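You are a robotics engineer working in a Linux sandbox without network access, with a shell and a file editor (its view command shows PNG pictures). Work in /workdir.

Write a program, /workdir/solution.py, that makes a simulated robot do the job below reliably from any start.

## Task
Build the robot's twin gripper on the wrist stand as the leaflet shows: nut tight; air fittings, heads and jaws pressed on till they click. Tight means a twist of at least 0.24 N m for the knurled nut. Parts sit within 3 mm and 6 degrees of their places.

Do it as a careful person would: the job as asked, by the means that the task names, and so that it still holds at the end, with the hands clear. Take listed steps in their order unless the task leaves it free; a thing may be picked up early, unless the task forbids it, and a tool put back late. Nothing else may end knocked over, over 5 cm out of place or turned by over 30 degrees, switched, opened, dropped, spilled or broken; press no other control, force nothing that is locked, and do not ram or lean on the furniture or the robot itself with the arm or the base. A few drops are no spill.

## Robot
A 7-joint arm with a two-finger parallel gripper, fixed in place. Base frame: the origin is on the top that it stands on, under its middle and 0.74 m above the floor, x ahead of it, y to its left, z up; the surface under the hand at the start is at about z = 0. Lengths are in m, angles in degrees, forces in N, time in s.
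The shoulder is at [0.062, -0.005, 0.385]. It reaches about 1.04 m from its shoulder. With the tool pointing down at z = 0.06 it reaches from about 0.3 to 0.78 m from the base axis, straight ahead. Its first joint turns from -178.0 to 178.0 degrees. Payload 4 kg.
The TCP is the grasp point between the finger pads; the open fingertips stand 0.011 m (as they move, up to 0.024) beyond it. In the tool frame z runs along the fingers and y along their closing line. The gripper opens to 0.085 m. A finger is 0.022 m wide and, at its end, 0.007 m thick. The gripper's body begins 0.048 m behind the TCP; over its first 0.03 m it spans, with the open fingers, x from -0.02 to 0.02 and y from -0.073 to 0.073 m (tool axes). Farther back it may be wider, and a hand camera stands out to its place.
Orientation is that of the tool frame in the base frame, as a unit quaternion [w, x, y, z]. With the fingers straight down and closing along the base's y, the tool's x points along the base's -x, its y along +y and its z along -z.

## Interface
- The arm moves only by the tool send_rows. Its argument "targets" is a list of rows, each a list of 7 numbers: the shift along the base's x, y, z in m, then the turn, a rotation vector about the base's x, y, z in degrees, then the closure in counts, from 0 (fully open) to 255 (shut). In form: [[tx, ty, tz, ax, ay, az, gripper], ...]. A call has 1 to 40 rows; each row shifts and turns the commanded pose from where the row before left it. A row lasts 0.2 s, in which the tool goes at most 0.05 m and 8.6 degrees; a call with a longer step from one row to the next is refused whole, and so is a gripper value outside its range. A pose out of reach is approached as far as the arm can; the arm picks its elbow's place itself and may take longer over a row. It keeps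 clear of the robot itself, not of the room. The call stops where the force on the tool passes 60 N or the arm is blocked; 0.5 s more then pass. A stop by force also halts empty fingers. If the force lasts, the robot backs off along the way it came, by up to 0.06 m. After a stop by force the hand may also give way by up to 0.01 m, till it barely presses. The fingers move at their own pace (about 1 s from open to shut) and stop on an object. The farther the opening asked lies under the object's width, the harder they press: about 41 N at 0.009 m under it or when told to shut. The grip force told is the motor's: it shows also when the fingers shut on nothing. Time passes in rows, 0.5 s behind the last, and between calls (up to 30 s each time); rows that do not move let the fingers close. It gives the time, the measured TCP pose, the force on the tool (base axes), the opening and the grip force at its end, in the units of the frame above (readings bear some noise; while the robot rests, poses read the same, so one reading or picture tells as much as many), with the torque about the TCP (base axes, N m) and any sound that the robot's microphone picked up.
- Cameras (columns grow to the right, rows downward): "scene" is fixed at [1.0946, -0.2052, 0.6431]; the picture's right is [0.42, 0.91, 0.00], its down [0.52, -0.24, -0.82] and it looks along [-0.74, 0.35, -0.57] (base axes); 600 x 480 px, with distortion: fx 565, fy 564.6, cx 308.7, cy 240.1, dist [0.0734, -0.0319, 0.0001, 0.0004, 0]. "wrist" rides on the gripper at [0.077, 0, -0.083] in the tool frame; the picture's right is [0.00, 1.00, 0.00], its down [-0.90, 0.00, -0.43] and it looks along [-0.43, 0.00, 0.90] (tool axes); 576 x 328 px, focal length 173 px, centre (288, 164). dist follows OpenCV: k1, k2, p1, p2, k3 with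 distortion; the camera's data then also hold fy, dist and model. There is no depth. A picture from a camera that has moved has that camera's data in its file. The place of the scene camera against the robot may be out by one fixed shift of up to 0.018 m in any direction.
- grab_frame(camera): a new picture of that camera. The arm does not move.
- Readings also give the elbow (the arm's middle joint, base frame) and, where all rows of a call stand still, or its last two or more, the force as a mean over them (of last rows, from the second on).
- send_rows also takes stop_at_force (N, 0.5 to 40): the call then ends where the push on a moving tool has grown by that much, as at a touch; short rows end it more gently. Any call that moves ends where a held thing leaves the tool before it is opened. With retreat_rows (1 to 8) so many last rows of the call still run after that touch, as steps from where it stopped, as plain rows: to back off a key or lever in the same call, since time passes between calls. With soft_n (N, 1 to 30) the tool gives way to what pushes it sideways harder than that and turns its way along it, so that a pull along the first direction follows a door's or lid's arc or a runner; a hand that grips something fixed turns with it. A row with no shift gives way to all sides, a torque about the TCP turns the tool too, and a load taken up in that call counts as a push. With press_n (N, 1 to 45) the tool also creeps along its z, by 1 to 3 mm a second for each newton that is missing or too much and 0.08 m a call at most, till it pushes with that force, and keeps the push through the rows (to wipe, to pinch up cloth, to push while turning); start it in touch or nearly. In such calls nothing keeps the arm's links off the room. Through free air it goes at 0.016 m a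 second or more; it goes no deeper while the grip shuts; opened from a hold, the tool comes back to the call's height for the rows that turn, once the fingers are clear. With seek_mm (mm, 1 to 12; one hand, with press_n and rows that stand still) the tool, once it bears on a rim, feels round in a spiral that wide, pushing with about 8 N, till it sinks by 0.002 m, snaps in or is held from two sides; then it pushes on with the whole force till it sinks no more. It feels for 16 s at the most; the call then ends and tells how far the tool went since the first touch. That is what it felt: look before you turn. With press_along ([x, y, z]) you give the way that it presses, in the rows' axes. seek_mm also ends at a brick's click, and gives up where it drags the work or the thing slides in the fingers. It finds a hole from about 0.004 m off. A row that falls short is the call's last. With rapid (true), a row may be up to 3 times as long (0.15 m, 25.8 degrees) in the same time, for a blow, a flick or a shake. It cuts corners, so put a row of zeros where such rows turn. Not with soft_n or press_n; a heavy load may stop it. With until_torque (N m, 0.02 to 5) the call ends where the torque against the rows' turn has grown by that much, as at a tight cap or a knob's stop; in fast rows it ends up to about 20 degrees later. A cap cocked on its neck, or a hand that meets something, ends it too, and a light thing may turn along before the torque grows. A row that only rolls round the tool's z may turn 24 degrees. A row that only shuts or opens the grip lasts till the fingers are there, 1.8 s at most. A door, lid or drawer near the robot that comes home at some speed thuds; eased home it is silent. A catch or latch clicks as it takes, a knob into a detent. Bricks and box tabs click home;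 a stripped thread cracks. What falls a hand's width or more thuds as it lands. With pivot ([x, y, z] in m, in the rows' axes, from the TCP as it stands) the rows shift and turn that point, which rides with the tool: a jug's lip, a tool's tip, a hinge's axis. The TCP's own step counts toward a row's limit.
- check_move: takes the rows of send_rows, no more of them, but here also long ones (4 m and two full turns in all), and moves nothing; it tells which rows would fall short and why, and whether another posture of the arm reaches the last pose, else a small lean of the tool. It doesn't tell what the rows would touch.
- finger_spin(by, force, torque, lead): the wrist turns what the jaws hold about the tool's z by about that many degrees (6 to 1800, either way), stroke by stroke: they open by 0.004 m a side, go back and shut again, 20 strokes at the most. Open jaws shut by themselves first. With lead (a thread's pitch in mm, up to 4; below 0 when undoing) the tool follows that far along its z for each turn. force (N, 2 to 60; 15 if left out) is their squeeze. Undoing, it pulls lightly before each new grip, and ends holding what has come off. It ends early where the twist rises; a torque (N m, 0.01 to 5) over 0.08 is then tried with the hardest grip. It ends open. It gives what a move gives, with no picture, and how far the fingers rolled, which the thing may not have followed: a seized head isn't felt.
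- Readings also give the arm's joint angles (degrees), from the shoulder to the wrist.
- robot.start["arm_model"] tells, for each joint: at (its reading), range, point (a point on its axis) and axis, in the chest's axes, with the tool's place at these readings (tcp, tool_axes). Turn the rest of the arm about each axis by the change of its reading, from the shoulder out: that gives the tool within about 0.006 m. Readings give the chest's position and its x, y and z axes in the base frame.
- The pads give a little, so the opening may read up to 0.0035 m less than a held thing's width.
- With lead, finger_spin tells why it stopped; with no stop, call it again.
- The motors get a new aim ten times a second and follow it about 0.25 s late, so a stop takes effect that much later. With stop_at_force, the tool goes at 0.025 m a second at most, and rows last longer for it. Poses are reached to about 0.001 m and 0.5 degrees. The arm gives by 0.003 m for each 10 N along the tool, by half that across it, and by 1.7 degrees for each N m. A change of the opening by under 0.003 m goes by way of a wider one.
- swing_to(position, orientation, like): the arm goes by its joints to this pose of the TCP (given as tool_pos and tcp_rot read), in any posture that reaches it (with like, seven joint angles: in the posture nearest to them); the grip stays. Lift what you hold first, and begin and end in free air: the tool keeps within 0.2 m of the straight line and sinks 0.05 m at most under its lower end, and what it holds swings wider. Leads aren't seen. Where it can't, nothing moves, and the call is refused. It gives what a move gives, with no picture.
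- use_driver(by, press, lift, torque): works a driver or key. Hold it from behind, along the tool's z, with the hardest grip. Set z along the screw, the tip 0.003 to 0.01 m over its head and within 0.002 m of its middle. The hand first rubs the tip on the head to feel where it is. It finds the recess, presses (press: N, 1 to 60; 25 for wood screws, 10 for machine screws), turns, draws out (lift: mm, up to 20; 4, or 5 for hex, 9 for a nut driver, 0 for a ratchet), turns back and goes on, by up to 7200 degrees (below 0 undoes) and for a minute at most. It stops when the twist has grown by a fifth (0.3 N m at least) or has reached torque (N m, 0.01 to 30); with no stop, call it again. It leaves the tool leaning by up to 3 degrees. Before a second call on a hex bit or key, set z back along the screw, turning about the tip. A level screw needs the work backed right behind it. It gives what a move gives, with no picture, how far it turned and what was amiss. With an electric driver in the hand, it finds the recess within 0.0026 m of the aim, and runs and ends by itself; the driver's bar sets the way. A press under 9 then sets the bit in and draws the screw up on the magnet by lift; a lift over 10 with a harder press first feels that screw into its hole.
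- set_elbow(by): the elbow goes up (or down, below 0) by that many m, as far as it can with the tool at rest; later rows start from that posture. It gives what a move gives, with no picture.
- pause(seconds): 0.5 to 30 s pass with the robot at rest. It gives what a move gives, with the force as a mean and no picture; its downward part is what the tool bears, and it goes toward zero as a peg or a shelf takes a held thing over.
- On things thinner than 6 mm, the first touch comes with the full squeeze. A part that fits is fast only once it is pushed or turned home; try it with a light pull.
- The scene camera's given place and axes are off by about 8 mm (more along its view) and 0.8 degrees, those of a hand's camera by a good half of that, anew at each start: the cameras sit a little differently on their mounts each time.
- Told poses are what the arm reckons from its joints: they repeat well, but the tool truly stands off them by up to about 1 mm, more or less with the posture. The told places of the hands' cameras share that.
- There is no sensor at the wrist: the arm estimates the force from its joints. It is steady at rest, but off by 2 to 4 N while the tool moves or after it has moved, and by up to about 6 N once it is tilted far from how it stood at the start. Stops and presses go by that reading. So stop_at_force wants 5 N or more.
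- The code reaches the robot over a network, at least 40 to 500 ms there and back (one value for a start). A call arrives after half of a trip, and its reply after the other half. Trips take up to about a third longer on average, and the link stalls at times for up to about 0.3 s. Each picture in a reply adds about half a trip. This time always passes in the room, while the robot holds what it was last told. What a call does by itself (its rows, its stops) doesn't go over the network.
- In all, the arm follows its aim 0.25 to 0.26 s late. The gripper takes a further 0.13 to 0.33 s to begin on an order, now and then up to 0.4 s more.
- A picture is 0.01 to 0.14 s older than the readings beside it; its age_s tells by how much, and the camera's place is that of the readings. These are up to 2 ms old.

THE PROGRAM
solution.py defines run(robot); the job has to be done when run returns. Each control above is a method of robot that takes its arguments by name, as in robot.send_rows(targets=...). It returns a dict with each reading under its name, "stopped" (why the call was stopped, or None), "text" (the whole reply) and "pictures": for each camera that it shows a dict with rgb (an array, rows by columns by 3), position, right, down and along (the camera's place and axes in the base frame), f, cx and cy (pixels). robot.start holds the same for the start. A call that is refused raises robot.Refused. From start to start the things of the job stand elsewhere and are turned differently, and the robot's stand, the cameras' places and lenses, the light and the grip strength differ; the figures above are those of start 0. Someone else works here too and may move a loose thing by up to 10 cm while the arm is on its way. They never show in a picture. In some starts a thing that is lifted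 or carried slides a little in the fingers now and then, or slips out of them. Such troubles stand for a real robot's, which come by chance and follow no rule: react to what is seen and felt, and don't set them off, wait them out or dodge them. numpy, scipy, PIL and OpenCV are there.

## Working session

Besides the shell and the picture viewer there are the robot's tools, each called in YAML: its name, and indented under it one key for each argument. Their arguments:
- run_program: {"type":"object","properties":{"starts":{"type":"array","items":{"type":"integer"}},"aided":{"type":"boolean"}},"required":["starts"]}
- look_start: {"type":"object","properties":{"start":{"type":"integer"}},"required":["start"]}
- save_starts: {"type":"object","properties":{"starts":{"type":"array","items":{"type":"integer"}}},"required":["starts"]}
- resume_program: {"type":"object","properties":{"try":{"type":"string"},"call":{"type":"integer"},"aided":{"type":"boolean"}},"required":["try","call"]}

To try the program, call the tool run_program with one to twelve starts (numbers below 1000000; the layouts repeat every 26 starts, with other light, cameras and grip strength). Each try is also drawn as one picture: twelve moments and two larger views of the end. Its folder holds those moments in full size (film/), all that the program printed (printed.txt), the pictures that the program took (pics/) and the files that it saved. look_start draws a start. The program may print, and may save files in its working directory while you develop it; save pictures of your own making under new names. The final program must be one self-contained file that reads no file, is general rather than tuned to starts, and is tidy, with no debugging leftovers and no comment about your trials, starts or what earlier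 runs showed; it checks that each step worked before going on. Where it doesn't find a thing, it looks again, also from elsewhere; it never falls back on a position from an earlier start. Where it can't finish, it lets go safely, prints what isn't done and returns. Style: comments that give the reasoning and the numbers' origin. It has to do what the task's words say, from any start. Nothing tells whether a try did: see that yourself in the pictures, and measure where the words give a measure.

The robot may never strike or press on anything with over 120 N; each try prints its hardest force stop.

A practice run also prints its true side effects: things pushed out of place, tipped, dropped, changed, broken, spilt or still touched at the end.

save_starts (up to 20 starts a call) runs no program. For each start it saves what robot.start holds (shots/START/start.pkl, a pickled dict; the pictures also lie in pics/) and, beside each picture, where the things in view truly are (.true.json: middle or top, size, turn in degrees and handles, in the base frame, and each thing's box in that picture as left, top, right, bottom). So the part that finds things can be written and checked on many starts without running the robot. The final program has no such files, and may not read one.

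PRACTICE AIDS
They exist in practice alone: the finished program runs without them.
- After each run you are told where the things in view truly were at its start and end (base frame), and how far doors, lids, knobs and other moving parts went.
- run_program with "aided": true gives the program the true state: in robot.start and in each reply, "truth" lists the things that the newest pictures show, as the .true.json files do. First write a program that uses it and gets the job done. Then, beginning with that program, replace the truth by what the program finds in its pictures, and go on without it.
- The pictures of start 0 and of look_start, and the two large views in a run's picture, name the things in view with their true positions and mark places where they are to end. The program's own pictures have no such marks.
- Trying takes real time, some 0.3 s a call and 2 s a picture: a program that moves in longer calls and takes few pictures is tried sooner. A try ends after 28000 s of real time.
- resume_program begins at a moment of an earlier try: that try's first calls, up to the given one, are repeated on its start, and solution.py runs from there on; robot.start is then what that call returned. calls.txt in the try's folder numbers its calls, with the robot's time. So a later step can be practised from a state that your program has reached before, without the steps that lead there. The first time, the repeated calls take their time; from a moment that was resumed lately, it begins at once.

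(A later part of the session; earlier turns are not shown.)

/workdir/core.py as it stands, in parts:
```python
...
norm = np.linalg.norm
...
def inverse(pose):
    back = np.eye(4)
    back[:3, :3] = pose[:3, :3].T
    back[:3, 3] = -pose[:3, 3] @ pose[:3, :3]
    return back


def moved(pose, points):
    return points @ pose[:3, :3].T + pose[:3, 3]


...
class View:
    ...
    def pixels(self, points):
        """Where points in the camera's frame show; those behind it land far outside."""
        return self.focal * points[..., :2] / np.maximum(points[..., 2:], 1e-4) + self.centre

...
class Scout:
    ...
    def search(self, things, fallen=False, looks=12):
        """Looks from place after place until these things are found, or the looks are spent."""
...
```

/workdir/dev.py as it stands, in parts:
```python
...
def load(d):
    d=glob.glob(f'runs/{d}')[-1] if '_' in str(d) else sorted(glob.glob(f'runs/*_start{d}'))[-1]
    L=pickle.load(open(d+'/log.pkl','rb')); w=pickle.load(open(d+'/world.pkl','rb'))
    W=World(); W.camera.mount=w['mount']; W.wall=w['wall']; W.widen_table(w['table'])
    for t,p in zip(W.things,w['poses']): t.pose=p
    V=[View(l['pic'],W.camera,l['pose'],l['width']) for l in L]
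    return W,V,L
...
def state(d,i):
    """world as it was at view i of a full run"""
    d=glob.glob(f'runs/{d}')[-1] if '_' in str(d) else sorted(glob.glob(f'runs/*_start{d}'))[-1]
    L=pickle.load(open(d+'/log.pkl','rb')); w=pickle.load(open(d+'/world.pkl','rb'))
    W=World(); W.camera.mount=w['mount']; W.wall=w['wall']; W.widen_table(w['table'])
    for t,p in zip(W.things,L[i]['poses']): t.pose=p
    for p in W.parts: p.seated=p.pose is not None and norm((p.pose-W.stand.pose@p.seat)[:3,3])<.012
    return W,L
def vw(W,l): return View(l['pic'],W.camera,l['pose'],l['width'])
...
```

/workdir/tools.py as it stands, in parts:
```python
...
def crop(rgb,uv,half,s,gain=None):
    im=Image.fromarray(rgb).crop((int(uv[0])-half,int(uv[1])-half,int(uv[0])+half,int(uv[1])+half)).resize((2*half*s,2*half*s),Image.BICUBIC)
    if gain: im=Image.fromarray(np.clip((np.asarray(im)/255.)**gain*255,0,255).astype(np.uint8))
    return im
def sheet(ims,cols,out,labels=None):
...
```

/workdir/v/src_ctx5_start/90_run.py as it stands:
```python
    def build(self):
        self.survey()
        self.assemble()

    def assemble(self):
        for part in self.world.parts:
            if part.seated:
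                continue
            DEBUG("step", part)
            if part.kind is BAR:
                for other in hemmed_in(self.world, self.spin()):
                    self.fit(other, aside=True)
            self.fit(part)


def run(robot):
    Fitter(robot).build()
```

```bash
cd /workdir; cat src/65_holds.py src/70_scout.py
```

```text
# ------------------------------------------------------------------ grasps

RELEASE = 0.006         # how much wider than a part the fingers open to let it go
STEEPEST = 62           # lean of the tool; beyond it the palm or the camera meets the table


@dataclass
class Hold:
    """A way to have a part in the hand."""
    grip: Grip
    frame: np.ndarray       # the grip's frame in the part's: it closes along y
    tool: np.ndarray        # the tool's pose in the grip's frame
    cost: float

    def body(self, kind, opening=None):
        return Body(opening or self.grip.width * MM, kind.shape, inverse(self.frame @ self.tool))


def lean_of(pose):
    return angle_of(-pose[2, 2])


@lru_cache(maxsize=None)
def place_pads(grip, tilt, floors):
    """The best few poses of the tool in the grip's frame, each with how poorly it holds.

    The tool leans by `tilt` about the closing line. Each floor (a, b, c) keeps the
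    fingertips to a x + b z > c, in mm.
    """
    axes = turn("y", tilt) @ POINTING_DOWN
    across, along = axes[::2, 0], axes[::2, 2]
    tips = np.stack(np.meshgrid(np.arange(-30.0, 31), np.arange(-30.0, 60, 0.5)), -1)
    tips = tips.reshape(-1, 2)
    spare = np.min([tips @ floor[:2] - 11 * abs(across @ floor[:2]) - floor[2]
                    for floor in floors], axis=0)
    tips, spare = tips[spare >= 0], spare[spare >= 0]
    heights = np.arange(grip.low + 0.5, grip.high)
    sideways, depth = ((tips @ axis)[:, None] - heights * axis[1] for axis in (across, along))
    # A pad is 22 mm wide. Its rim counts less, as the aim may be 2 mm out, and so does its
    # root, where a load makes the fingers curl. This gives how many mm of the axis it covers.
    cover = (np.clip((11 - np.abs(sideways)) / 4, 0, 1) * np.clip(depth / 3, 0, 1)
             * np.clip((28 - depth) / 8, 0, 1)).sum(1)
    merit = (cover - np.abs(sideways.mean(1)) / 20 + np.minimum(spare, 4) / 3) * (cover > 3)
    result = []
    while len(result) < 5 and merit.max(initial=0) > 0:
        best = merit.argmax()
        result.append((shift(tips[best, 0] * MM, 0, tips[best, 1] * MM) @ axes
                       @ shift(z=-fingertip(grip.width * MM)), 8 / cover[best] + len(result)))
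        merit[norm(tips - tips[best], axis=1) < 6] = 0
    return result


def resting(kind, frame, pitch):
    """The pose of a grip's frame, pitched about its y, when the part rests on the table."""
    pose = turn("y", pitch)
    return shift(z=-moved(pose @ inverse(frame), kind.shape.corners)[:, 2].min()) @ pose


def holds_for(part, grip, pitch, seat):
    """The holds by which a part can be taken where it is and set down, the easiest first.

    It is to be set down with the grip's frame pitched by `pitch`, on its seat or the table.
    """
    kind, result = part.kind, []
    ground = max(moved(part.pose, kind.shape.corners)[:, 2].min(), 0)
    tilts = np.arange(-180, 180, 5)
    pointing = np.array([(turn("y", tilt) @ POINTING_DOWN)[:3, 2] for tilt in tilts])
    for twin in kind.twins(reversed_too=True):
        frame = twin @ grip.frame
        here, there = shift(z=-ground) @ part.pose @ frame, resting(kind, frame, pitch)
        # On a closing line steeper than 35 degrees, one finger would have to go under it.
        if abs(here[2, 1]) > 0.57 or (grip.frame[2, 2] < 0.5 and here[2, 2] < 0.8):
            continue
        floors = [(0, 1, max(kind.sunk + 2, grip.free_below) if seat else grip.free_below)]
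        for pose in (here, there):
            low = 1.5 - pose[2, 3] / MM + abs(pose[2, 1]) * (grip.width / 2 + 15)
            floors.append((round(pose[2, 0], 2), round(pose[2, 2], 2), round(low, 1)))
        leans = angle_of(-pointing @ np.transpose([here[2, :3], there[2, :3]]))
        for tilt, lean in zip(tilts, leans):
            if lean.max() <= STEEPEST and not (seat and lean[1] > 40):
                # The push on the seat asks more of a grip, and of a leaning tool, than the table.
                cost = grip.cost * (1 + seat) + ((lean / (40, 20 if seat else 40)) ** 2).sum()
                result += [Hold(grip, frame, tool, cost + poor)
                           for tool, poor in place_pads(grip, int(tilt), tuple(floors))]
    return sorted(result, key=lambda hold: hold.cost)


def pose_cost(room, pose, body, wanted_gap, directions=None):
    """How awkward a tool pose is, and the way out of it; infinite where it can't be had."""
    spin = abs(stance_of(pose)[5])
    if spin > SPIN_LIMIT or moved(pose, hand(body.opening).corners)[:, 2].min() < MM:
        return np.inf, None
    way, gap = room.way_out(pose, body, wanted_gap / 3, directions)
    if way is None:
        return np.inf, None
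    span = norm(elbow_and_wrist(pose)[1] - SHOULDER)
    strain = max(span - 0.70, 0.29 - span, 0) / 0.02
    return 4 * max(1 - gap / wanted_gap, 0) + (spin / SPIN_LIMIT) ** 4 + strain, way


def best_release(room, kind, hold, goals, spin):
    """The cost and the pose of the best of these poses for a held part, coming from a spin."""
    body = hold.body(kind, hold.grip.width * MM + RELEASE)
    tools = [goal @ hold.frame @ hold.tool for goal, _ in goals]
    costs = [extra + abs(stance_of(tool)[5] - spin) / 200 for tool, (_, extra) in zip(tools, goals)]
    best = np.inf, None
    for index in np.argsort(costs):
        if costs[index] >= best[0]:
            break
        cost = costs[index] + pose_cost(room, tools[index], body, 0.003, [UP])[0]
        if cost < best[0]:
            best = cost, goals[index][0]
    return best


def table_goals(room, world, kind, frame, pitch):
    """Poses, each with a cost, for a part put down on a free spot with its grip so pitched."""
    rest = resting(kind, frame, pitch) @ inverse(frame)
    rest[:2, 3] -= moved(rest, kind.shape.middle)[:2]
    goals = [(shift(*spot) @ turn("z", yaw) @ rest, rank / 2)
             for rank, spot in enumerate(room.free_spots(world.table, world.stand.pose))
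             for yaw in range(0, 360, 20)]
    return [goal for goal in goals if room.gap(goal[0], kind.shape) > 0.012]


def seat_goals(world, part):
    return [(world.stand.pose @ part.seat @ twin, 0) for twin in part.kind.twins()]


@dataclass
class Plan:
    cost: float
    hold: Hold = None               # None if there is no way
    opening: float = None           # on the way in
    way_in: np.ndarray = None       # from the part back to where the hand comes from
    pitch: float = None             # how the grip's frame is to be pitched at the end
    to_seat: bool = None


def ends_for(part, aside):
    """What may be done with a part in one go, the best first: (detour, grip, pitch).

    A detour by the table costs 6, and as much again for each that must follow it.
    """
    kind, ends = part.kind, []
    for grip, pitch in itertools.product(kind.grips, (0, 90, -90, 180)):
        upright = round((turn("y", pitch) @ inverse(grip.frame))[2, 2])
        if upright == 1 and not aside:
            ends.append((0, grip, pitch))
        if pitch == 0 or (grip.frame[2, 2] > 0.5 and SIDE in kind.falls):
            ends.append((12 - 6 * upright, grip, pitch))
    return sorted(ends, key=lambda end: end[0] + end[1].cost)


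def plan_grasp(world, part, spin, aside=False, limit=np.inf):
    """The best way to take a part: straight to its seat, or else first to a better place.

    With `aside` it is only to be put on a free spot. Ways that cost over `limit` aren't sought.
    """
    kind, best = part.kind, Plan(limit)
    with_it, without = Room(world), Room(world, part)
    for detour, grip, pitch in ends_for(part, aside):
        releases = {}
        for hold in holds_for(part, grip, pitch, not detour) if detour < best.cost else ():
            pose = part.pose @ hold.frame @ hold.tool
            cost = detour + hold.cost + abs(stance_of(pose)[5] - spin) / 400 + sum(
                4 for tried in part.tries if norm(step_between(tried, pose)[1]) < 20)
            # All twins of a hold end alike, so the release is worked out once for them.
            key = hold.tool.round(4).tobytes()
            if cost + releases.get(key, 0) >= best.cost:
                continue
            # The fingers come in 8 mm from the part on either side, or 4 mm in a tight spot.
            options = []
            for spare, wanted_gap, extra in ((0.016, 0.006, 0), (0.008, 0.005, 1)):
                opening = min(grip.width * MM + spare, FULL_OPENING)
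                awkward, way = pose_cost(with_it, pose, Body(opening), wanted_gap)
                options.append((cost + awkward + extra, opening, way))
                if awkward < 2:
                    break
            cost, opening, way = min(options, key=lambda option: option[0])
            if cost >= best.cost:
                continue
            if key not in releases:
                goals = (table_goals(without, world, kind, hold.frame, pitch) if detour
                         else seat_goals(world, part))
                releases[key] = best_release(without, kind, hold, goals, 0)[0]
            if cost + releases[key] < best.cost and without.way_out(pose, hold.body(kind))[0]:
                back = (way[-1] - way[0])[:3, 3]
                best = Plan(cost + releases[key], hold, opening, back / norm(back), pitch,
                            not detour)
    return best


def hemmed_in(world, spin):
    """The loose parts near the stand that would be awkward to take once the assembly grows."""
    future, result = world.imagined(), []
    for part, double in zip(world.parts, future.parts):
        if (part.pose is not None and not part.seated and part.base is not STAND
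                and norm(part.middle - world.stand.middle) < 0.32
                and plan_grasp(future, double, spin, limit=8).hold is None):
            result.append(part)
        double.pose = world.stand.pose @ part.seat
    return result


def place_for(world, part, hold, pitch, spin):
    """Where to put a held part down, such that it can be taken further from there."""
    room, future = Room(world, part), world.imagined()
    double = future.parts[world.parts.index(part)]
    goals, options = table_goals(room, world, part.kind, hold.frame, pitch), []
    while len(options) < 6:
        cost, double.pose = best_release(room, part.kind, hold, goals, spin)
        if double.pose is None:
            break
        # A free spot leaves room for any upright part, but a lying one needs a leaning hand.
        further = 0 if double.pose[2, 2] > 0.5 else plan_grasp(future, double, 0, limit=25).cost
        options.append((cost + further, double.pose))
        if further < 14:
            break
        goals = [goal for goal in goals if goal[0][:3, 2] @ double.pose[:3, 2] < 0.8]
    return min(options, key=lambda option: option[0], default=(0, None))[1]


# ------------------------------------------------------ moving and looking

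class Scout:
    """Takes the hand about the table without touching anything, and finds things."""

    def __init__(self, robot):
        self.robot = robot
        self.arm, self.world = Arm(robot), World()
        self.held, self.in_hand = None, None        # a part, and its pose in the tool frame

    def body(self):
        if self.held:
            return Body(self.arm.opening, self.held.kind.shape, self.in_hand)
        return Body(self.arm.opening)

    def room(self):
        return Room(self.world, self.held)

    def view(self):
        picture = self.robot.grab_frame(camera="wrist")["pictures"]["wrist"]
        if self.held:
            self.held.pose = self.arm.pose @ self.in_hand
        return View(picture, self.world.camera, self.arm.pose, self.arm.opening)

    def look(self):
        view = self.view()
        self.world.add_view(view)
        return view

    def check_hold(self):
        """Notices when the part has left the fingers, which then shut on nothing."""
        if self.held and self.arm.opening < 0.006:
            part, self.held = self.held, None
            part.pose = self.arm.pose @ self.in_hand
            self.world.forget(part)
            raise Trouble(f"the {part.kind.name} slipped out of the fingers")

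    def glide(self, poses, in_the_open=True):
        """Goes along poses in free air: at 0.2 m/s, or 0.12 m/s with a part in the hand."""
        stride, swing = (0.024, 6) if self.held else (0.04, 8)
        # After each 50 degrees or so that the tool has turned, the posture is mended.
        stances = np.array([stance_of(pose)[3:] for pose in [self.arm.aim] + poses])
        turned = np.cumsum(np.abs(wrapped(np.diff(stances, axis=0))) @ [2, 0, 1])
        legs = np.minimum(turned / (turned[-1] + 1e-6), 0.999) * np.ceil(turned[-1] / 60) // 1
        for leg in np.unique(legs):
            stopped = self.arm.move([pose for pose, its in zip(poses, legs) if its == leg],
                                    stride, swing)
            self.check_hold()
            if stopped:
                raise Trouble(f"the arm was stopped on its way: {stopped}")
            self.arm.trust_readings()
            if in_the_open:
                self.arm.mend_posture()
                self.check_hold()

    def way_out(self, room, body):
        here = self.arm.aim
        # The hand may be touching something now; then it only has to get no deeper.
        least = min(room.gap(here, hand(body.opening)) - MM, 0.002)
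        return (room.way_out(here, body, least, [UP, -here[:3, 2], -here[:3, 2] * [1, 1, 0.3]])[0]
                or [here, nudged(here, UP * max(room.lift(here, body), 0))])

    def back_off(self):
        """Takes the hand straight out into the open."""
        self.glide(self.way_out(self.room(), self.body()))

    def travel(self, goal, direction=None):
        """Takes the tool to a pose: out into the open, over all things, and in again.

        If a direction is given, the hand comes in from there.
        """
        room, body = self.room(), self.body()
        way_out = self.way_out(room, body)
        way_in = room.way_out(goal, body, MM, None if direction is None else [direction])[0]
        route = way_in and room.route(self.arm.stance(way_out[-1]), stance_of(way_in[-1]), body)
        if not route:
            raise Trouble("there is no free way to where the hand has to go")
        self.glide(way_out + route)
        if len(way_in) > 1:
            self.glide(way_in[::-1], in_the_open=False)

    def survey(self):
        """Finds the leaflet and the stand, calibrates the camera, and finds all the rest."""
        world = self.world
        self.arm.mend_posture()
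        for heading in self.safe_headings():
            spins = np.array([135, 45, -45, -135]) * np.sign(self.arm.stance(self.arm.aim)[5] + 0.1)
            for spin in spins:
                start = self.arm.stance(self.arm.aim)
                # At this height the fingertips clear the leaflet, the tallest thing, by 50 mm.
                goal = np.array([heading, 0.42, 0.33, 0, 0, spin])
                self.glide([pose_of(start + (goal - start) * share)
                            for share in np.linspace(0, 1, 30)])
                self.look()
            world.find_leaflet()
            world.recognise([world.stand])
            if world.leaflet.pose is not None and world.stand.pose is not None:
                break
        else:
            raise Stuck("the leaflet or the wrist stand is nowhere to be seen")
        self.calibrate(spins[::-1])
        world.place_wall()
        world.recognise(world.missing())
        self.search(world.missing())

    def safe_headings(self):
        """Headings that keep the hand deep inside the table, and so far from the wall."""
        pictures = self.robot.start["pictures"]
        scene = pictures["scene"]
        pose = shift(*scene["position"])
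        pose[:3, :3] = np.transpose([scene["right"], scene["down"], scene["along"]])
        bare = colour_bins(cv2.GaussianBlur(scene["rgb"].astype(np.float32), (0, 0), 1))[2]
        self.world.add_view(View(pictures["wrist"], self.world.camera, self.arm.pose,
                                 self.arm.opening))
        # The scene camera's place is a few cm out, which is good enough for this alone.
        table = ConvexHull(np.vstack([self.world.table_corners, table_points(
            bare, scene["f"], np.array([scene["cx"], scene["cy"]]), pose)])).equations
        best = max(range(-120, 121, 3),
                   key=lambda heading: inside(table, pose_of([heading, 0.42, 0, 0, 0, 0])[:3, 3]))
        return best, best - 15, best + 15

    def calibrate(self, spins):
        """Looks at the stand from four sides, close up, to learn where the camera truly is."""
        world = self.world
        world.calibrate(world.views, (8, 6, 4, 3, 2))
        close = []
        room, body = self.room(), self.body()
        stance = stance_of(shift(*world.stand.pose[:2, 3], 0.145) @ POINTING_DOWN)
        for spin, side in zip(spins, (1, -1, -1, 1)):
            # Seen now to the left and now to the right, it also shows how the camera is rolled.
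            # With the TCP 30 mm past it, it is halfway up the picture.
            poses = [pose_of(np.append(stance[:5], spin)) @ shift(-0.03, side * aside)
                     for aside in (0.13, -0.13, 0.08, -0.08, 0.04, -0.04, 0)]
            self.travel(next((pose for pose in poses if room.lift(pose, body) <= 0
                              and pose_cost(room, pose, body, 0.015)[0] < 2), poses[-1]))
            close.append(self.look())
        world.calibrate(world.views, (6, 4, 3, 2))
        world.orient_stand(close)
        share = world.calibrate(world.views, (3, 2, 1.5, 1.5))
        DEBUG("calibrated", share)
        if share < 0.6:
            raise Stuck("the wrist stand doesn't look as it should")

    def search(self, things, fallen=False, looks=12):
        """Looks from place after place until these things are found, or the looks are spent."""
        world = self.world
        # Near the robot the tool leans inward to look under the plate, and far off outward.
        stances = [np.array([heading, distance, height, 0, lean, spin])
                   for heading in range(-120, 121, 15) for spin in range(-135, 136, 45)
                   for distance, height, lean in ((0.36, 0.12, 25), (0.33, 0.16, 0), (0.43, 0.16, 0),
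                                                  (0.54, 0.16, 0), (0.66, 0.16, 0), (0.66, 0.16, -35))
                   if inside(world.table, pose_of([heading, distance, 0, 0, lean, 0])[:3, 3]) > 0]
        for count in range(looks):
            things = [thing for thing in things if thing.pose is None]
            if not things:
                return
            points, interest = world.unexplored(things)
            self.look_from(stances, lambda view, hidden: world.clarity(view, points, hidden) @ interest)
            world.recognise(things + world.missing(), fallen or count >= 3)

    def look_around(self, place):
        """Looks at a place from three sides, close up."""
        world, place = self.world, place * [1, 1, 0] + UP * 0.015
        stances = [stance_of(shift(*place) @ turn("z", side) @ turn("y", lean) @ shift(z=distance)
                             @ turn("z", spin) @ POINTING_DOWN)
                   for side in range(0, 360, 30) for lean in (0, 25, 50)
                   for distance in (0.1, 0.16, 0.24) for spin in (0, 180)]
        points = place + [(x, y, 0) for x, y in itertools.product(np.arange(-3, 4) / 50, repeat=2)]
        interest, sides = np.ones(len(points)), []

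        def gain(view, hidden):
            sight = view.pose[:3, 3] - place
            # Views 45 degrees apart tell as much of depth as they do of the rest.
            novelty = min([45] + [angle_of(side @ sight / norm(sight)) for side in sides]) + 5
            return world.clarity(view, points, hidden) @ interest * novelty / norm(sight)

        for _ in range(3):
            view = self.look_from(stances, gain)
            interest *= 1 - 0.7 * world.clarity(view, points)
            sides.append((view.pose[:3, 3] - place) / norm(view.pose[:3, 3] - place))

    def look_from(self, stances, gain):
        """Looks from the free stance whose view gains the most, for the least way."""
        room, body, here = self.room(), self.body(), self.arm.stance(self.arm.aim)
        sample = self.world.views[-1] if self.world.views else self.look()

        def demerit(stance, hidden=False):
            way = np.abs(stance - here) @ [1 / 100, 1, 0, 1 / 100, 1 / 100, 1 / 300]
            return -gain(sample.imagined_at(pose_of(stance)), hidden) / (1 + way)

        def is_free(stance):
            pose = pose_of(stance)
            return (abs(stance[5]) < SPIN_LIMIT and room.reaches(pose) and room.lift(pose, body) <= 0
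                    and room.gap(pose, hand(body.opening)) > 0.015)

        # What things hide takes longer to work out, so it is done for the best few alone.
        best = itertools.islice(filter(is_free, sorted(stances, key=demerit)), 30)
        for stance in sorted(best, key=partial(demerit, hidden=True)):
            if room.route(here, stance, body):
                self.travel(pose_of(stance))
                return self.look()
        raise Trouble("there is no free place to look from")

    def recover(self, part):
        """Finds a part that has fallen or been moved, or that hasn't been seen at all."""
        world, places = self.world, []
        self.back_off()
        self.arm.set_opening(FULL_OPENING)
        for attempt in range(5):
            place = world.oddest_place(places) if attempt % 3 else part.last_seen
            # It may have been taken for a part of the same colours: the dowels differ in size alone.
            for other in world.parts if attempt == 2 else ():
                if (other.pose is not None and not other.seated and other.kind is not part.kind
                        and other.kind.shape.made_of == part.kind.shape.made_of):
                    world.forget(other)
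                    place = other.last_seen
            if place is not None:
                places.append(place)
                self.look_around(place)
                world.recognise_tumbled(part, place)
            self.search([part], fallen=True, looks=4)
            DEBUG("recovered", part, attempt)
            if part.pose is not None:
                return
        raise Stuck(f"the {part.kind.name} is nowhere to be seen")
```

```bash
cd /workdir; cat src/80_fitter.py src/90_run.py src/t_full.py; cat dev.py; cat cfg.json
```

```text
# ------------------------------------------------------------------- the job

LOOK_OFF = 0.06         # the last look at a part is taken from this far before the grasp
HOVER = 0.012           # and that at its seat from this far above the first touch
# The arm gives by 3 mm for each 10 N, so aiming this far below a seat presses with 13 N. A catch
# takes at about 3 N and opens as easily; less than this lets the opening fingers drag it open.
PRELOAD = 0.004


class Fitter(Scout):
    """Picks the parts up and fits them."""

    def __init__(self, robot):
        super().__init__(robot)
        self.plan = None            # by which the part in the hand was taken
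        self.as_grasped = None      # its pose in the tool frame at that moment
        self.catch_in_doubt = False

    def spin(self):
        return self.arm.stance(self.arm.aim)[5]

    def take(self, part, aside):
        """Finds a part and grasps it."""
        arm, world = self.arm, self.world
        for _ in range(4):
            if part.pose is None:
                self.recover(part)
            plan, planned_at = plan_grasp(world, part, self.spin(), aside), part.pose
            if plan.hold is None:
                self.make_room(part, aside)
                continue
            relative = plan.hold.frame @ plan.hold.tool
            arm.set_opening(plan.opening)
            self.travel(nudged(part.pose @ relative, plan.way_in * LOOK_OFF), plan.way_in)
            world.confirm(part, self.look())
            DEBUG("confirm", part, planned_at, plan)
            if part.pose is not None:
                offset, rotation = step_between(planned_at @ relative, part.pose @ relative)
                if norm(offset) < 0.005 and norm(rotation) < 6:
                    self.close_on(part, plan)
                    return
        raise Trouble(f"the {part.kind.name} doesn't stay where it is seen")

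    def make_room(self, part, aside):
        """Puts the loose part that is nearest to this one aside."""
        near = [other for other in self.world.parts
                if other is not part and other.pose is not None and not other.seated
                and norm(other.middle - part.middle) < other.kind.shape.radius + 0.12]
        if aside or not near:
            raise Stuck(f"there is no way to grasp the {part.kind.name} where it is")
        self.fit(min(near, key=lambda other: norm(other.middle - part.middle)), aside=True)

    def close_on(self, part, plan):
        arm, hold = self.arm, plan.hold
        grasp = part.pose @ hold.frame @ hold.tool
        arm.move([nudged(grasp, plan.way_in * LOOK_OFF * 0.8)], 0.01)
        stopped = arm.move([grasp], 0.005, stop_at_force=10)
        if not stopped:
            arm.set_opening(0)
        DEBUG("closed", part, stopped)
        # The pads give, so the opening reads up to 3.5 mm less than the width.
        if stopped or not -3.7 < arm.opening / MM - hold.grip.width < 2.5:
            part.tries.append(grasp)
            arm.set_opening(plan.opening)
            arm.move([nudged(grasp, plan.way_in * LOOK_OFF)], 0.01)
            self.world.forget(part)
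            raise Trouble(f"the grasp on the {part.kind.name} failed")
        # The pads centre the part and square it; in their own plane it stays as it stood.
        seen = inverse(arm.pose) @ part.pose @ hold.frame
        frame = inverse(hold.tool)
        frame = turn("y", bearing(frame[::2, 2]) - bearing(seen[::2, 2])) @ frame
        frame[:3, 3] = seen[:3, 3] * [1, 0, 1]
        self.held, self.plan = part, plan
        self.in_hand = self.as_grasped = frame @ inverse(hold.frame)
        self.world.views, part.tries = [], []

    def let_go(self, pose):
        """Opens the fingers and takes the hand away from the part, which is to stay at this pose."""
        self.held.pose, self.held = pose, None
        self.arm.set_opening(max(self.arm.opening, self.plan.hold.grip.width * MM) + RELEASE)
        self.back_off()

    def refit_held(self, view):
        """Sees whether the part has slid or turned between the pads."""
        down = -self.arm.pose[2, :3] * [1, 0, 1]
        down /= norm(down)
        pads = shift(z=fingertip(view.opening) - 0.01)
        back = inverse(self.world.camera.mount)

        def in_hand(x):
            slide = down * x[0] + np.cross(down, [0, 1, 0]) * x[1]
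            return shift(*slide) @ pads @ turn("y", x[2]) @ inverse(pads) @ self.as_grasped

        def fit(start, spread, reaches):
            sighting = Sighting(view, self.held.kind.shape, lambda x: back @ in_hand(x + start), [])
            unknowns, share = fit_edges([sighting], spread, reaches)
            return unknowns + start, share

        # If it hasn't, the grasp tells its pose better than this view does.
        still = fit((0, 0, 0), (0.0005, 0.0005, 0.5), (2, 1.5))
        slid = max((fit((slide * MM, 0, degrees), (0.003, 0.002, 4), (5, 3, 2, 1.5))
                    for slide in (0, 3, 6, 9) for degrees in (0, -8, 8)), key=lambda one: one[1])
        unknowns, share = slid if slid[1] > still[1] + 0.1 else still
        DEBUG("held", self.held, unknowns, share, still, slid)
        self.in_hand = in_hand(unknowns)
        self.held.pose = self.arm.pose @ self.in_hand

    def seat_seen(self, part, view):
        """The part's seat, measured in this view on what it goes onto.

        Taken from the posture in which the part goes in, this cancels the arm's own errors.
        """
        world = self.world
        base = next(thing for thing in world.things if thing.kind is part.base)
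        seat = world.stand.pose @ part.seat

        def motion(x):
            return seat @ shift(*x[:3]) @ turn("z", x[3]) @ inverse(seat)

        sightings = world.sightings(base, [view], lambda x: motion(x) @ base.pose)
        unknowns, share = fit_edges(sightings, (0.0015, 0.0015, 0.0007, 0.7), (4, 2.5, 1.5))
        DEBUG("seat", part, unknowns, share)
        return motion(unknowns) @ seat

    def hold_now(self):
        frame = self.plan.hold.frame
        return Hold(self.plan.hold.grip, frame, inverse(self.in_hand @ frame), 0)

    def set_down(self):
        """Puts the held part on a free spot, to be taken better from there."""
        goal = place_for(self.world, self.held, self.hold_now(), self.plan.pitch, self.spin())
        if goal is None:
            raise Stuck(f"there is no place to put the {self.held.kind.name} down")
        self.travel(nudged(goal @ inverse(self.in_hand), UP * 0.025), UP)
        self.refit_held(self.view())
        tool = goal @ inverse(self.in_hand)
        self.arm.move([nudged(tool, UP * 0.01)], 0.006, 3)
        self.arm.move([nudged(tool, UP * -0.0015)], 0.002, stop_at_force=12)
        self.check_hold()
        DEBUG("push", self.held, tool)
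        self.let_go(goal)

    def line_up(self, part):
        """Brings the held part just above its seat. Returns the tool's pose with it seated."""
        goal = best_release(self.room(), part.kind, self.hold_now(),
                            seat_goals(self.world, part), self.spin())[1]
        if goal is None:
            raise Trouble(f"the {part.kind.name} can't be fitted as it is held")
        twin = inverse(self.world.stand.pose @ part.seat) @ goal
        above = UP * (part.kind.lead_in * MM + HOVER)
        self.travel(nudged(goal @ inverse(self.in_hand), above), UP)
        for _ in range(3):
            view = self.view()
            self.refit_held(view)
            tool = self.seat_seen(part, view) @ twin @ inverse(self.in_hand)
            offset, rotation = step_between(self.arm.pose, nudged(tool, above))
            if norm(offset) < 0.003 and norm(rotation) < 1.5:
                break
            self.arm.move([nudged(tool, above)], 0.006, 3)
            self.check_hold()
        return tool

    def push_home(self, part, tool):
        """Lowers the held part into its seat by feel. Returns whether it got there."""
        arm, kind = self.arm, part.kind

        def lower(goal, stride=0.002, **guard):
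            arm.move([nudged(tool, UP * goal)], stride, **guard)
            self.check_hold()
            return (arm.pose - tool)[2, 3]

        lower(kind.lead_in * MM + 0.004, 0.004)
        # After a stop by force the hand gives way, which would pull a catch open again. So for
        # a part that clicks, the guarded moves end above the catch.
        goal, entered = (0.003, 0.0055) if kind.clicks else (-0.0015, 0.0025)
        for force in (10, 15, 20):
            height = lower(goal, stop_at_force=force)
            DEBUG("push", part, tool)
            if height < entered:
                break
            # A chamfer pushes the hand toward the hole.
            tool = nudged(tool, (arm.pose - arm.aim)[:3, 3] * [1.5, 1.5, 0])
            lower(height + 0.002)
        else:
            arm.follow([arm.aim] * 10, press_n=12, seek_mm=4, press_along=[0, 0, -1])
            self.check_hold()
            DEBUG("push", part, tool)
            arm.aim, tool = arm.pose, nudged(tool, (arm.pose - tool)[:3, 3] * [1, 1, 0])
            if (arm.pose - tool)[2, 3] > entered:
                return False
        if kind.clicks:
            lower(-PRELOAD)
            if "snap" not in arm.sounds:
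                lower(-2 * PRELOAD)
            DEBUG("push", part, tool)
        return True

    def insert(self, part):
        for _ in range(3):
            if self.push_home(part, self.line_up(part)):
                part.seated = True
                self.let_go(self.world.stand.pose @ part.seat)
                return
            self.arm.move([nudged(self.arm.aim, UP * (part.kind.lead_in * MM + HOVER))], 0.004)
            self.check_hold()
        raise Trouble(f"the {part.kind.name} won't go into its seat")

    def tighten(self, nut):
        """Runs the nut down its thread with the fingers, till it is tight."""
        arm, grip = self.arm, NUT.grips[0]
        # The fingertips start level with the knurl's lower edge, and follow it down.
        hold = Hold(grip, np.eye(4), shift(z=grip.low * MM + fingertip(grip.width * MM))
                    @ POINTING_DOWN, 0)
        arm.set_opening(grip.width * MM + 0.016)
        goal = best_release(self.room(), NUT, hold, seat_goals(self.world, nut), 0)[1]
        if goal is None:
            raise Stuck("the fingers can't get at the nut")
        self.travel(nudged(goal @ hold.tool, UP * 0.04), UP)
        twin = inverse(self.world.stand.pose @ nut.seat) @ goal
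        tool = self.seat_seen(nut, self.view()) @ twin @ hold.tool
        arm.move([nudged(tool, UP * 0.02), tool], 0.005, stop_at_force=10)
        for _ in range(6):
            arm.note(self.robot.finger_spin(by=1800, force=15, torque=NUT_TORQUE, lead=NUT_PITCH))
            arm.aim = arm.pose
            DEBUG("text", arm.text[-300:])
            if "torque asked" in arm.text:
                break
        tight = "torque asked" in arm.text
        arm.set_opening(grip.width * MM + 0.016)
        self.back_off()
        if not tight:
            raise Trouble("the nut doesn't get tight")
        nut.pose = nudged(self.world.stand.pose @ nut.seat, UP * -NUT_TRAVEL)

    def check_seated(self, part):
        """Sees that a fitted part has stayed in its seat."""
        view, pose = self.view(), part.pose
        fits = [fit_edges(self.world.sightings(part, [view],
                                               lambda x: nudged(pose, x + UP * raised)),
                          (0.001, 0.001, 0.002), (3, 2, 1.5)) + (raised,)
                for raised in np.arange(0, part.kind.lead_in + 5, 4) * MM]
        unknowns, share, raised = max(fits, key=lambda fit: fit[1] - 10 * fit[2])
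        DEBUG("height", part, unknowns + UP * raised, share)
        # One view gives the height to some 3 mm, and meets over 0.65 of a seated part's edges.
        if share < 0.5 or unknowns[2] + raised > 0.005:
            self.world.forget(part)
            raise Trouble(f"the {part.kind.name} didn't stay in its seat")

    def press_catches(self):
        """Presses all that clicks home with the fingertips, which can't drag it out again."""
        arm, room = self.arm, self.room()
        for part in self.world.parts:
            if not part.seated or not part.kind.clicks or part.base is not BAR:
                continue
            # A head is pressed on both its tenons, or on both its jaws, 28 mm from its middle.
            opening = 0 if part.kind is FITTING else 0.049
            top = max(moved(other.pose, other.kind.shape.corners)[:, 2].max()
                      for other in self.world.parts
                      if other is part or (other.seated and other.base is part.kind))
            tools = [shift(*part.pose[:2, 3], top + fingertip(opening)) @ POINTING_DOWN
                     @ turn("z", side - bearing(self.world.stand.pose[:, 0])) for side in (0, 180)]
            tool = min(tools, key=lambda tool: pose_cost(room, nudged(tool, UP * 0.015),
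                                                         Body(opening), 0.003, [UP])[0])
            arm.set_opening(opening)
            self.travel(nudged(tool, UP * 0.015), UP)
            arm.move([nudged(tool, UP * -PRELOAD)], 0.002)
            DEBUG("push", part, tool)
            self.back_off()

    def fit(self, part, aside=False):
        """Does one step of the leaflet, or only puts a part aside; after a mishap it tries again."""
        for _ in range(10):
            try:
                if self.held:
                    self.set_down()
                if not part.seated:
                    self.take(part, aside)
                    if not self.plan.to_seat:
                        self.set_down()
                        if aside:
                            return
                        continue
                    self.insert(part)
                if part.kind is NUT:
                    self.tighten(part)
                self.check_seated(part)
                self.check_catches(part)
                return
            except Trouble as trouble:
                print(f"Trying again: {trouble}.")
        raise Stuck(f"the {part.kind.name} couldn't be fitted")

    def check_catches(self, part):
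        """A catch that wasn't heard to take, or was heard to open, is pressed once more."""
        sounds, self.arm.sounds = self.arm.sounds, ""
        self.catch_in_doubt |= "pop" in sounds or (part.kind.clicks and "snap" not in sounds)
        jaws = sum(other.seated and other.base in (BLUE_HEAD, ORANGE_HEAD)
                   for other in self.world.parts)
        # Pressed on one jaw alone, a head would tip.
        if self.catch_in_doubt and jaws % 2 == 0:
            self.press_catches()
            self.catch_in_doubt = False

    def assemble(self):
        for part in self.world.parts:
            if part.seated:
                continue
            DEBUG("step", part)
            for other in hemmed_in(self.world, self.spin()) if part.kind is BAR else ():
                with contextlib.suppress(Stuck):
                    self.fit(other, aside=True)
            self.fit(part)

    def withdraw(self):
        """Leaves nothing in the hand, and the hand clear of everything."""
        if self.held:
            with contextlib.suppress(Trouble, Stuck):
                self.set_down()
        if self.held:
            # With no free spot to be had, it goes straight down till it rests on something.
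            self.arm.move([nudged(self.arm.aim, UP * -self.arm.aim[2, 3])], 0.005, stop_at_force=8)
            self.let_go(self.arm.pose @ self.in_hand)
        if self.world.wall is not None:
            self.back_off()


def run(robot):
    fitter = Fitter(robot)
    try:
        fitter.survey()
        fitter.assemble()
    except (Trouble, Stuck, robot.Refused) as reason:
        print(f"Giving up: {reason}.")
    with contextlib.suppress(Trouble, robot.Refused):
        fitter.withdraw()
    left = [part.kind.name for part in fitter.world.parts if not part.seated]
    print(f"Not fitted: {', '.join(left)}." if left else "The twin gripper is built.")


import pickle, time, os, traceback, json
def run(robot):
    cfg=json.load(open('/workdir/cfg.json'))
    LOG=[]; st=dict(calls=0,t=0,truth=None); out=open('log.txt','w',buffering=1)
    np.set_printoptions(precision=1,suppress=True,linewidth=200)
    def say(*a): print(f"[{st['calls']} {st['t']:.0f}s]",*a,file=out)
    class R:
        start=robot.start; Refused=robot.Refused
        def __getattr__(s,name):
            def f(**k):
                r=getattr(robot,name)(**k); st['calls']+=1; st['t']=r.get('t',st['t'])
                if name=='grab_frame': st['truth']=r.get('truth')
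                if r.get('stopped') or r.get('heard'): say('  *',name,{a:b for a,b in k.items() if a!='targets'},r.get('stopped'),r.get('heard'))
                return r
            return f
    def terr(part,pose=None):
        pose=part.pose if pose is None else pose
        ts=[t for t in st['truth'] or [] if t['name']==part.kind.name]
        if not ts or pose is None: return None
        m=moved(pose,part.kind.shape.middle); t=min(ts,key=lambda t:norm(t['centre']-m)); p=part.kind.period
        return (m-t['centre'])*1000, (0 if p==15 else round(float((bearing(pose[:,0])-t['yaw']+p/2)%p-p/2),1))
    def save(name):
        W=s.world
        pickle.dump(dict(mount=W.camera.mount,poses=[t.pose for t in W.things],seated=[t.seated for t in W.things],table=W.table_corners,wall=W.wall,closure=s.arm.closure,aim=s.arm.aim,calls=st['calls']),open(name,'wb'))
    global DEBUG
    def DEBUG(tag,*a):
        if not isinstance(tag,str): return
        arm=s.arm
        if tag=='step':
            save(f"ck_{st['calls']}.pkl"); say('STEP',a[0].kind.name,'cpu',round(time.process_time()))
            if a[0].kind.name==cfg.get('until'): raise KeyboardInterrupt
        elif tag=='confirm':
            part,was,plan=a; G=was@plan.hold.frame@plan.hold.tool
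            say('confirm v%d'%(len(LOG)-1),part.kind.name,was[:3,3]*1000,'moved',None if part.pose is None else (part.pose-was)[:3,3]*1000,'err',terr(part),f'cost {plan.cost:.1f} lean {lean_of(G):.0f} spin {stance_of(G)[5]:.0f} seat {plan.to_seat} w{plan.hold.grip.width} off{plan.hold.grip.frame[0,3]*1000:.0f} pitch {plan.pitch}')
        elif tag=='closed': say('closed',round(arm.opening*1000,1),a[1],'F',arm.force)
        elif tag=='held': say('held v%d'%(len(LOG)-1),a[1]*[1000,1000,1],round(a[2],2),'slid' if a[1] is a[4][0] else '',a[4][0]*[1000,1000,1],round(a[3][1],2),round(a[4][1],2),'err before',terr(a[0]))
        elif tag=='seat': say('seat v%d'%(len(LOG)-1),a[1]*[1000,1000,1000,1],round(a[2],2),'held err',terr(a[0]))
        elif tag=='push': say('push',(arm.pose-a[1])[:3,3]*1000,'aim',(arm.aim-a[1])[:3,3]*1000,'F',arm.force,arm.sounds,round(arm.opening*1000,1))
        elif tag=='height': say('height v%d'%(len(LOG)-1),a[1]*1000,round(a[2],2),'err',terr(a[0]))
        elif tag=='recovered': p=a[0].pose; say('recovered v%d'%(len(LOG)-1),a[0].kind.name,a[1],None if p is None else (p[:3,3]*1000,'up',p[2,:3].round(2).tolist(),'flat',a[0].kind.lies_flat(p),'err',terr(a[0])),'cpu',round(time.process_time()))
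        elif tag=='text': say('text',a[0][:700].replace('\n',' | '))
        else: say(tag,*a)
    class F(Fitter):
        def view(self):
            v=Fitter.view(self)
            LOG.append(dict(pic=last['pic'],pose=self.arm.pose,width=self.arm.opening,q=self.arm.joints,truth=st['truth'],call=st['calls'],poses=[t.pose for t in self.world.things],in_hand=self.in_hand if self.held else None,held=self.world.things.index(self.held) if self.held else None,mount=self.world.camera.mount))
            return v
    last={}
    class R2(R):
        def grab_frame(s_,**k):
            r=R.__getattr__(s_,'grab_frame')(**k); last['pic']=r['pictures'][k['camera']]; return r
    import builtins
    global print
    print=lambda *a,**k: builtins.print(*a,**k) if 'file' in k else (say('PRINT',*a),builtins.print(*a))
    s=F(R2())
    try:
        if cfg.get('resume'):
            c=pickle.load(open(cfg['resume'],'rb')); W=s.world
            W.camera.mount=c['mount']; W.wall=c['wall']; W.widen_table(c['table']); s.arm.closure=c['closure']; s.arm.aim=c['aim']; st['calls']=c['calls']
            for t,p,q in zip(W.things,c['poses'],c['seated']): t.pose=p; t.seated=q
            s.assemble()
        else: s.survey(); s.assemble()
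        say('DONE')
    except KeyboardInterrupt: say('UNTIL')
    except Exception as e: say('FAIL',traceback.format_exc()); builtins.print('FAIL',repr(e))
    finally:
        pickle.dump(LOG,open('log.pkl','wb')); save('world.pkl')
        builtins.print('calls',st['calls'],'t',round(st['t']),'cpu',round(time.process_time()),'seated',sum(p.seated for p in s.world.parts))
from tools import *
import core
from core import *
import glob,time
KINDS={k.name:k for k in vars(core).values() if isinstance(k,Kind)}
def tpose(t): return shift(t['centre'][0],t['centre'][1],t['foot_top_z'][0])@turn('z',t['yaw'])
def truths(L):
    out=[]
    for l in L:
        for t in l['truth'] or []:
            if not any(o['name']==t['name'] and norm(np.array(o['centre'])-t['centre'])<0.004 for o in out): out.append(t)
    return out
def error(kind,pose,T):
    ts=[t for t in T if t['name']==kind.name]
    if not ts: return None
    m=moved(pose,kind.shape.middle); t=min(ts,key=lambda t:norm(t['centre']-m))
    p=kind.period; return ((m-t['centre'])[:2]*1000).round(1).tolist(), (0 if p==15 else round(float((bearing(pose[:,0])-t['yaw']+p/2)%p-p/2),1))
def overlay(view,items,scale=2,gamma=.6):
    im=Image.fromarray(((view.image/255.).clip(0,1)**gamma*255).astype('u1'));im=im.resize((im.width*scale,im.height*scale),Image.BICUBIC);D=ImageDraw.Draw(im)
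    for i,(sh,T) in enumerate(items):
        s=Sighting(view,sh,lambda x:inverse(view.pose)@T,[o for j,o in enumerate(items) if j!=i])
        k=s.edge_points(None)
        for u in (view.pixels(moved(s.place(0),sh.edges[k]))+.5)*scale: D.point([u[0],u[1]],fill=(255,0,0))
    return im
def load(d):
    d=glob.glob(f'runs/{d}')[-1] if '_' in str(d) else sorted(glob.glob(f'runs/*_start{d}'))[-1]
    L=pickle.load(open(d+'/log.pkl','rb')); w=pickle.load(open(d+'/world.pkl','rb'))
    W=World(); W.camera.mount=w['mount']; W.wall=w['wall']; W.widen_table(w['table'])
    for t,p in zip(W.things,w['poses']): t.pose=p
    V=[View(l['pic'],W.camera,l['pose'],l['width']) for l in L]
    return W,V,L
def around(view,items,p,half=60,scale=3):
    u=view.pixels(moved(inverse(view.pose),np.array(p)))
    im=overlay(view,items,scale); return im.crop([int(scale*x) for x in (u[0]-half,u[1]-half,u[0]+half,u[1]+half)])
def state(d,i):
    """world as it was at view i of a full run"""
    d=glob.glob(f'runs/{d}')[-1] if '_' in str(d) else sorted(glob.glob(f'runs/*_start{d}'))[-1]
    L=pickle.load(open(d+'/log.pkl','rb')); w=pickle.load(open(d+'/world.pkl','rb'))
    W=World(); W.camera.mount=w['mount']; W.wall=w['wall']; W.widen_table(w['table'])
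    for t,p in zip(W.things,L[i]['poses']): t.pose=p
    for p in W.parts: p.seated=p.pose is not None and norm((p.pose-W.stand.pose@p.seat)[:3,3])<.012
    return W,L
def vw(W,l): return View(l['pic'],W.camera,l['pose'],l['width'])
def show(W,l,scale=2): return overlay(vw(W,l),[(t.kind.shape,t.pose) for t in W.known() if t.kind is not MOUNT],scale)
{}
```

```bash
cd /workdir; cp -r src v/src_ctx6_start; cat tools.py ed.py build.sh; cat t8.py; ls runs; grep -n "jaw" runs/020_start152/log.txt | head -30
```

```text
import numpy as np, pickle, cv2
from PIL import Image, ImageDraw
np.set_printoptions(precision=4,suppress=True,linewidth=200)
def proj(w,P):
    X=(np.atleast_2d(P)-w['position'])@np.array([w['right'],w['down'],w['along']]).T
    return np.c_[w['f']*X[:,0]/X[:,2]+w['cx'],w['f']*X[:,1]/X[:,2]+w['cy']]
def crop(rgb,uv,half,s,gain=None):
    im=Image.fromarray(rgb).crop((int(uv[0])-half,int(uv[1])-half,int(uv[0])+half,int(uv[1])+half)).resize((2*half*s,2*half*s),Image.BICUBIC)
    if gain: im=Image.fromarray(np.clip((np.asarray(im)/255.)**gain*255,0,255).astype(np.uint8))
    return im
def sheet(ims,cols,out,labels=None):
    ims=[Image.fromarray(i) if isinstance(i,np.ndarray) else i for i in ims]
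    w=max(i.width for i in ims);h=max(i.height for i in ims)
    W=Image.new('RGB',(w*cols,h*((len(ims)+cols-1)//cols)))
    for j,im in enumerate(ims):
        W.paste(im,(j%cols*w,j//cols*h))
        if labels: ImageDraw.Draw(W).text((j%cols*w+3,j//cols*h+2),str(labels[j]),fill=(255,255,0))
    W.save(out)
def sub(fn,a,b,cnt=1):
    fn='/workdir/src/'+fn; s=open(fn).read(); assert a in s,(fn,a); open(fn,'w').write(s.replace(a,b,cnt))
def between(fn,a,b,new):
    fn='/workdir/src/'+fn; s=open(fn).read(); i=s.index(a); j=s.index(b,i) if b else len(s); open(fn,'w').write(s[:i]+new+s[j:])
#!/bin/bash
# usage: build.sh [test-run-file]  -> solution.py ; always refreshes core.py
cd /workdir
cat src/[0-9]*.py > core.py
if [ -n "$1" ]; then cat core.py "$1" > solution.py; else cp core.py solution.py; fi
python -c "import ast;ast.parse(open('solution.py').read())"
from dev import *
import sys
# why confirm failed: t8.py run:view:partindex ...
ims=[]
for a in sys.argv[1:]:
    d,i,k=a.split(':'); i=int(i); W,L=state(d,i); p=W.parts[int(k)]; v=vw(W,L[i]); W.views=[v]
    core.DEBUG=lambda *a: print('   ',np.round(a[2:8],3).tolist(),((a[1]-was)[:3,3]*1000).round(1))
    was=p.pose; print(a,p.kind.name,'bright',v.brightness); 
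    ims.append(around(v,[(p.kind.shape,was)],p.middle,50,4)); ims.append(around(v,[],p.middle,50,4))
    E=W.evidence(v,p); im=Image.fromarray(np.uint8(np.dstack([E.foreign*255,E.telling*120,0*E.telling]))).resize((576*4,328*4),0); u=v.pixels(moved(inverse(v.pose),p.middle)); ims.append(im.crop([int(4*x) for x in (u[0]-50,u[1]-50,u[0]+50,u[1]+50)]))
    print('   raw',match_colours(p.kind.shape,was[None],[E],300)[:,0].round())
    W.confirm(p,v)
o=Image.new('RGB',(1200,400*(len(ims)//3))); [o.paste(im,(400*(i%3),400*(i//3))) for i,im in enumerate(ims)]; o.save('v/a.png')
002_start1
004_start3
005_start13
006_start13
007_start13
008_start39
008_start65
009_start13
010_start0
011_start0
011_start1
012_start0
013_start104
013_start105
013_start106
013_start107
013_start108
013_start109
013_start110
013_start111
013_start112
013_start113
013_start114
013_start116
014_start130
014_start131
015_start132
015_start133
015_start134
015_start135
015_start136
015_start137
015_start138
015_start139
015_start140
015_start141
015_start142
015_start143
016_start144
016_start145
016_start146
016_start147
017_start144
018_start144
019_start137
020_start148
020_start149
020_start150
020_start151
020_start152
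020_start153
020_start154
020_start155
100:[243 628s] STEP black vee jaw cpu 79
101:[248 635s] confirm v46 black vee jaw [ 258.2 -288.7    0.1] moved [-0.6 -0.4  0. ] err (array([-0.4, -0.1,  0. ]), 0.3) cost 3.0 lean 20 spin -59 seat True w28 off0 pitch 0
109:[263 660s] STEP black vee jaw cpu 81
110:[269 668s] confirm v49 black vee jaw [  48.8 -242.5    0.1] moved [0.3 0.1 0. ] err (array([ 0.1, -0.5,  0. ]), -1.3) cost 6.3 lean 25 spin -60 seat True w18 off0 pitch 0
118:[285 694s] STEP white vee jaw cpu 83
119:[290 700s] confirm v52 white vee jaw [ 191.  -532.4    0.1] moved [-0.2 -0.1  0. ] err (array([-0.2, -0.5,  0. ]), 0.1) cost 1.0 lean 0 spin 32 seat True w28 off0 pitch 0
127:[308 725s] STEP white vee jaw cpu 84
128:[312 730s] confirm v55 white vee jaw [ 136.4 -751.5    0.1] moved [-0.2 -1.2  0. ] err (array([ 0.3, -0.6,  0. ]), -0.1) cost 2.0 lean 15 spin 55 seat True w28 off0 pitch 0
```

```bash
cd /workdir; export OMP_NUM_THREADS=1; cat > t9.py <<'E'
from dev import *
import re,sys
# close views of jaws
ims=[];lab=[]
for d in ['020_start152','020_start155','020_start154','020_start149']:
    L=pickle.load(open(f'runs/{d}/log.pkl','rb'))
    W,_=state(d,0)
    for line in open(f'runs/{d}/log.txt'):
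        m=re.search(r'(confirm|height) v(\d+) ?(\w+ vee jaw)?',line)
        if not m or m[1]!='confirm' or not m[3]: continue
        i=int(m[2]); l=L[i]; v=vw(W,l)
        ts=[t for t in l['truth'] if t['name']==m[3]]
        t=min(ts,key=lambda t:norm(t['centre']-l['pose'][:3,3]))
        u=v.pixels(moved(inverse(v.pose),np.array(t['centre'])))
        ims.append(crop(l['pic']['rgb'],u,36,4,.5)); lab.append(f'{d[-3:]} v{i}')
sheet(ims[:15],5,'v/a.png',lab)
E
python t9.py
```

```text
(no output)
```

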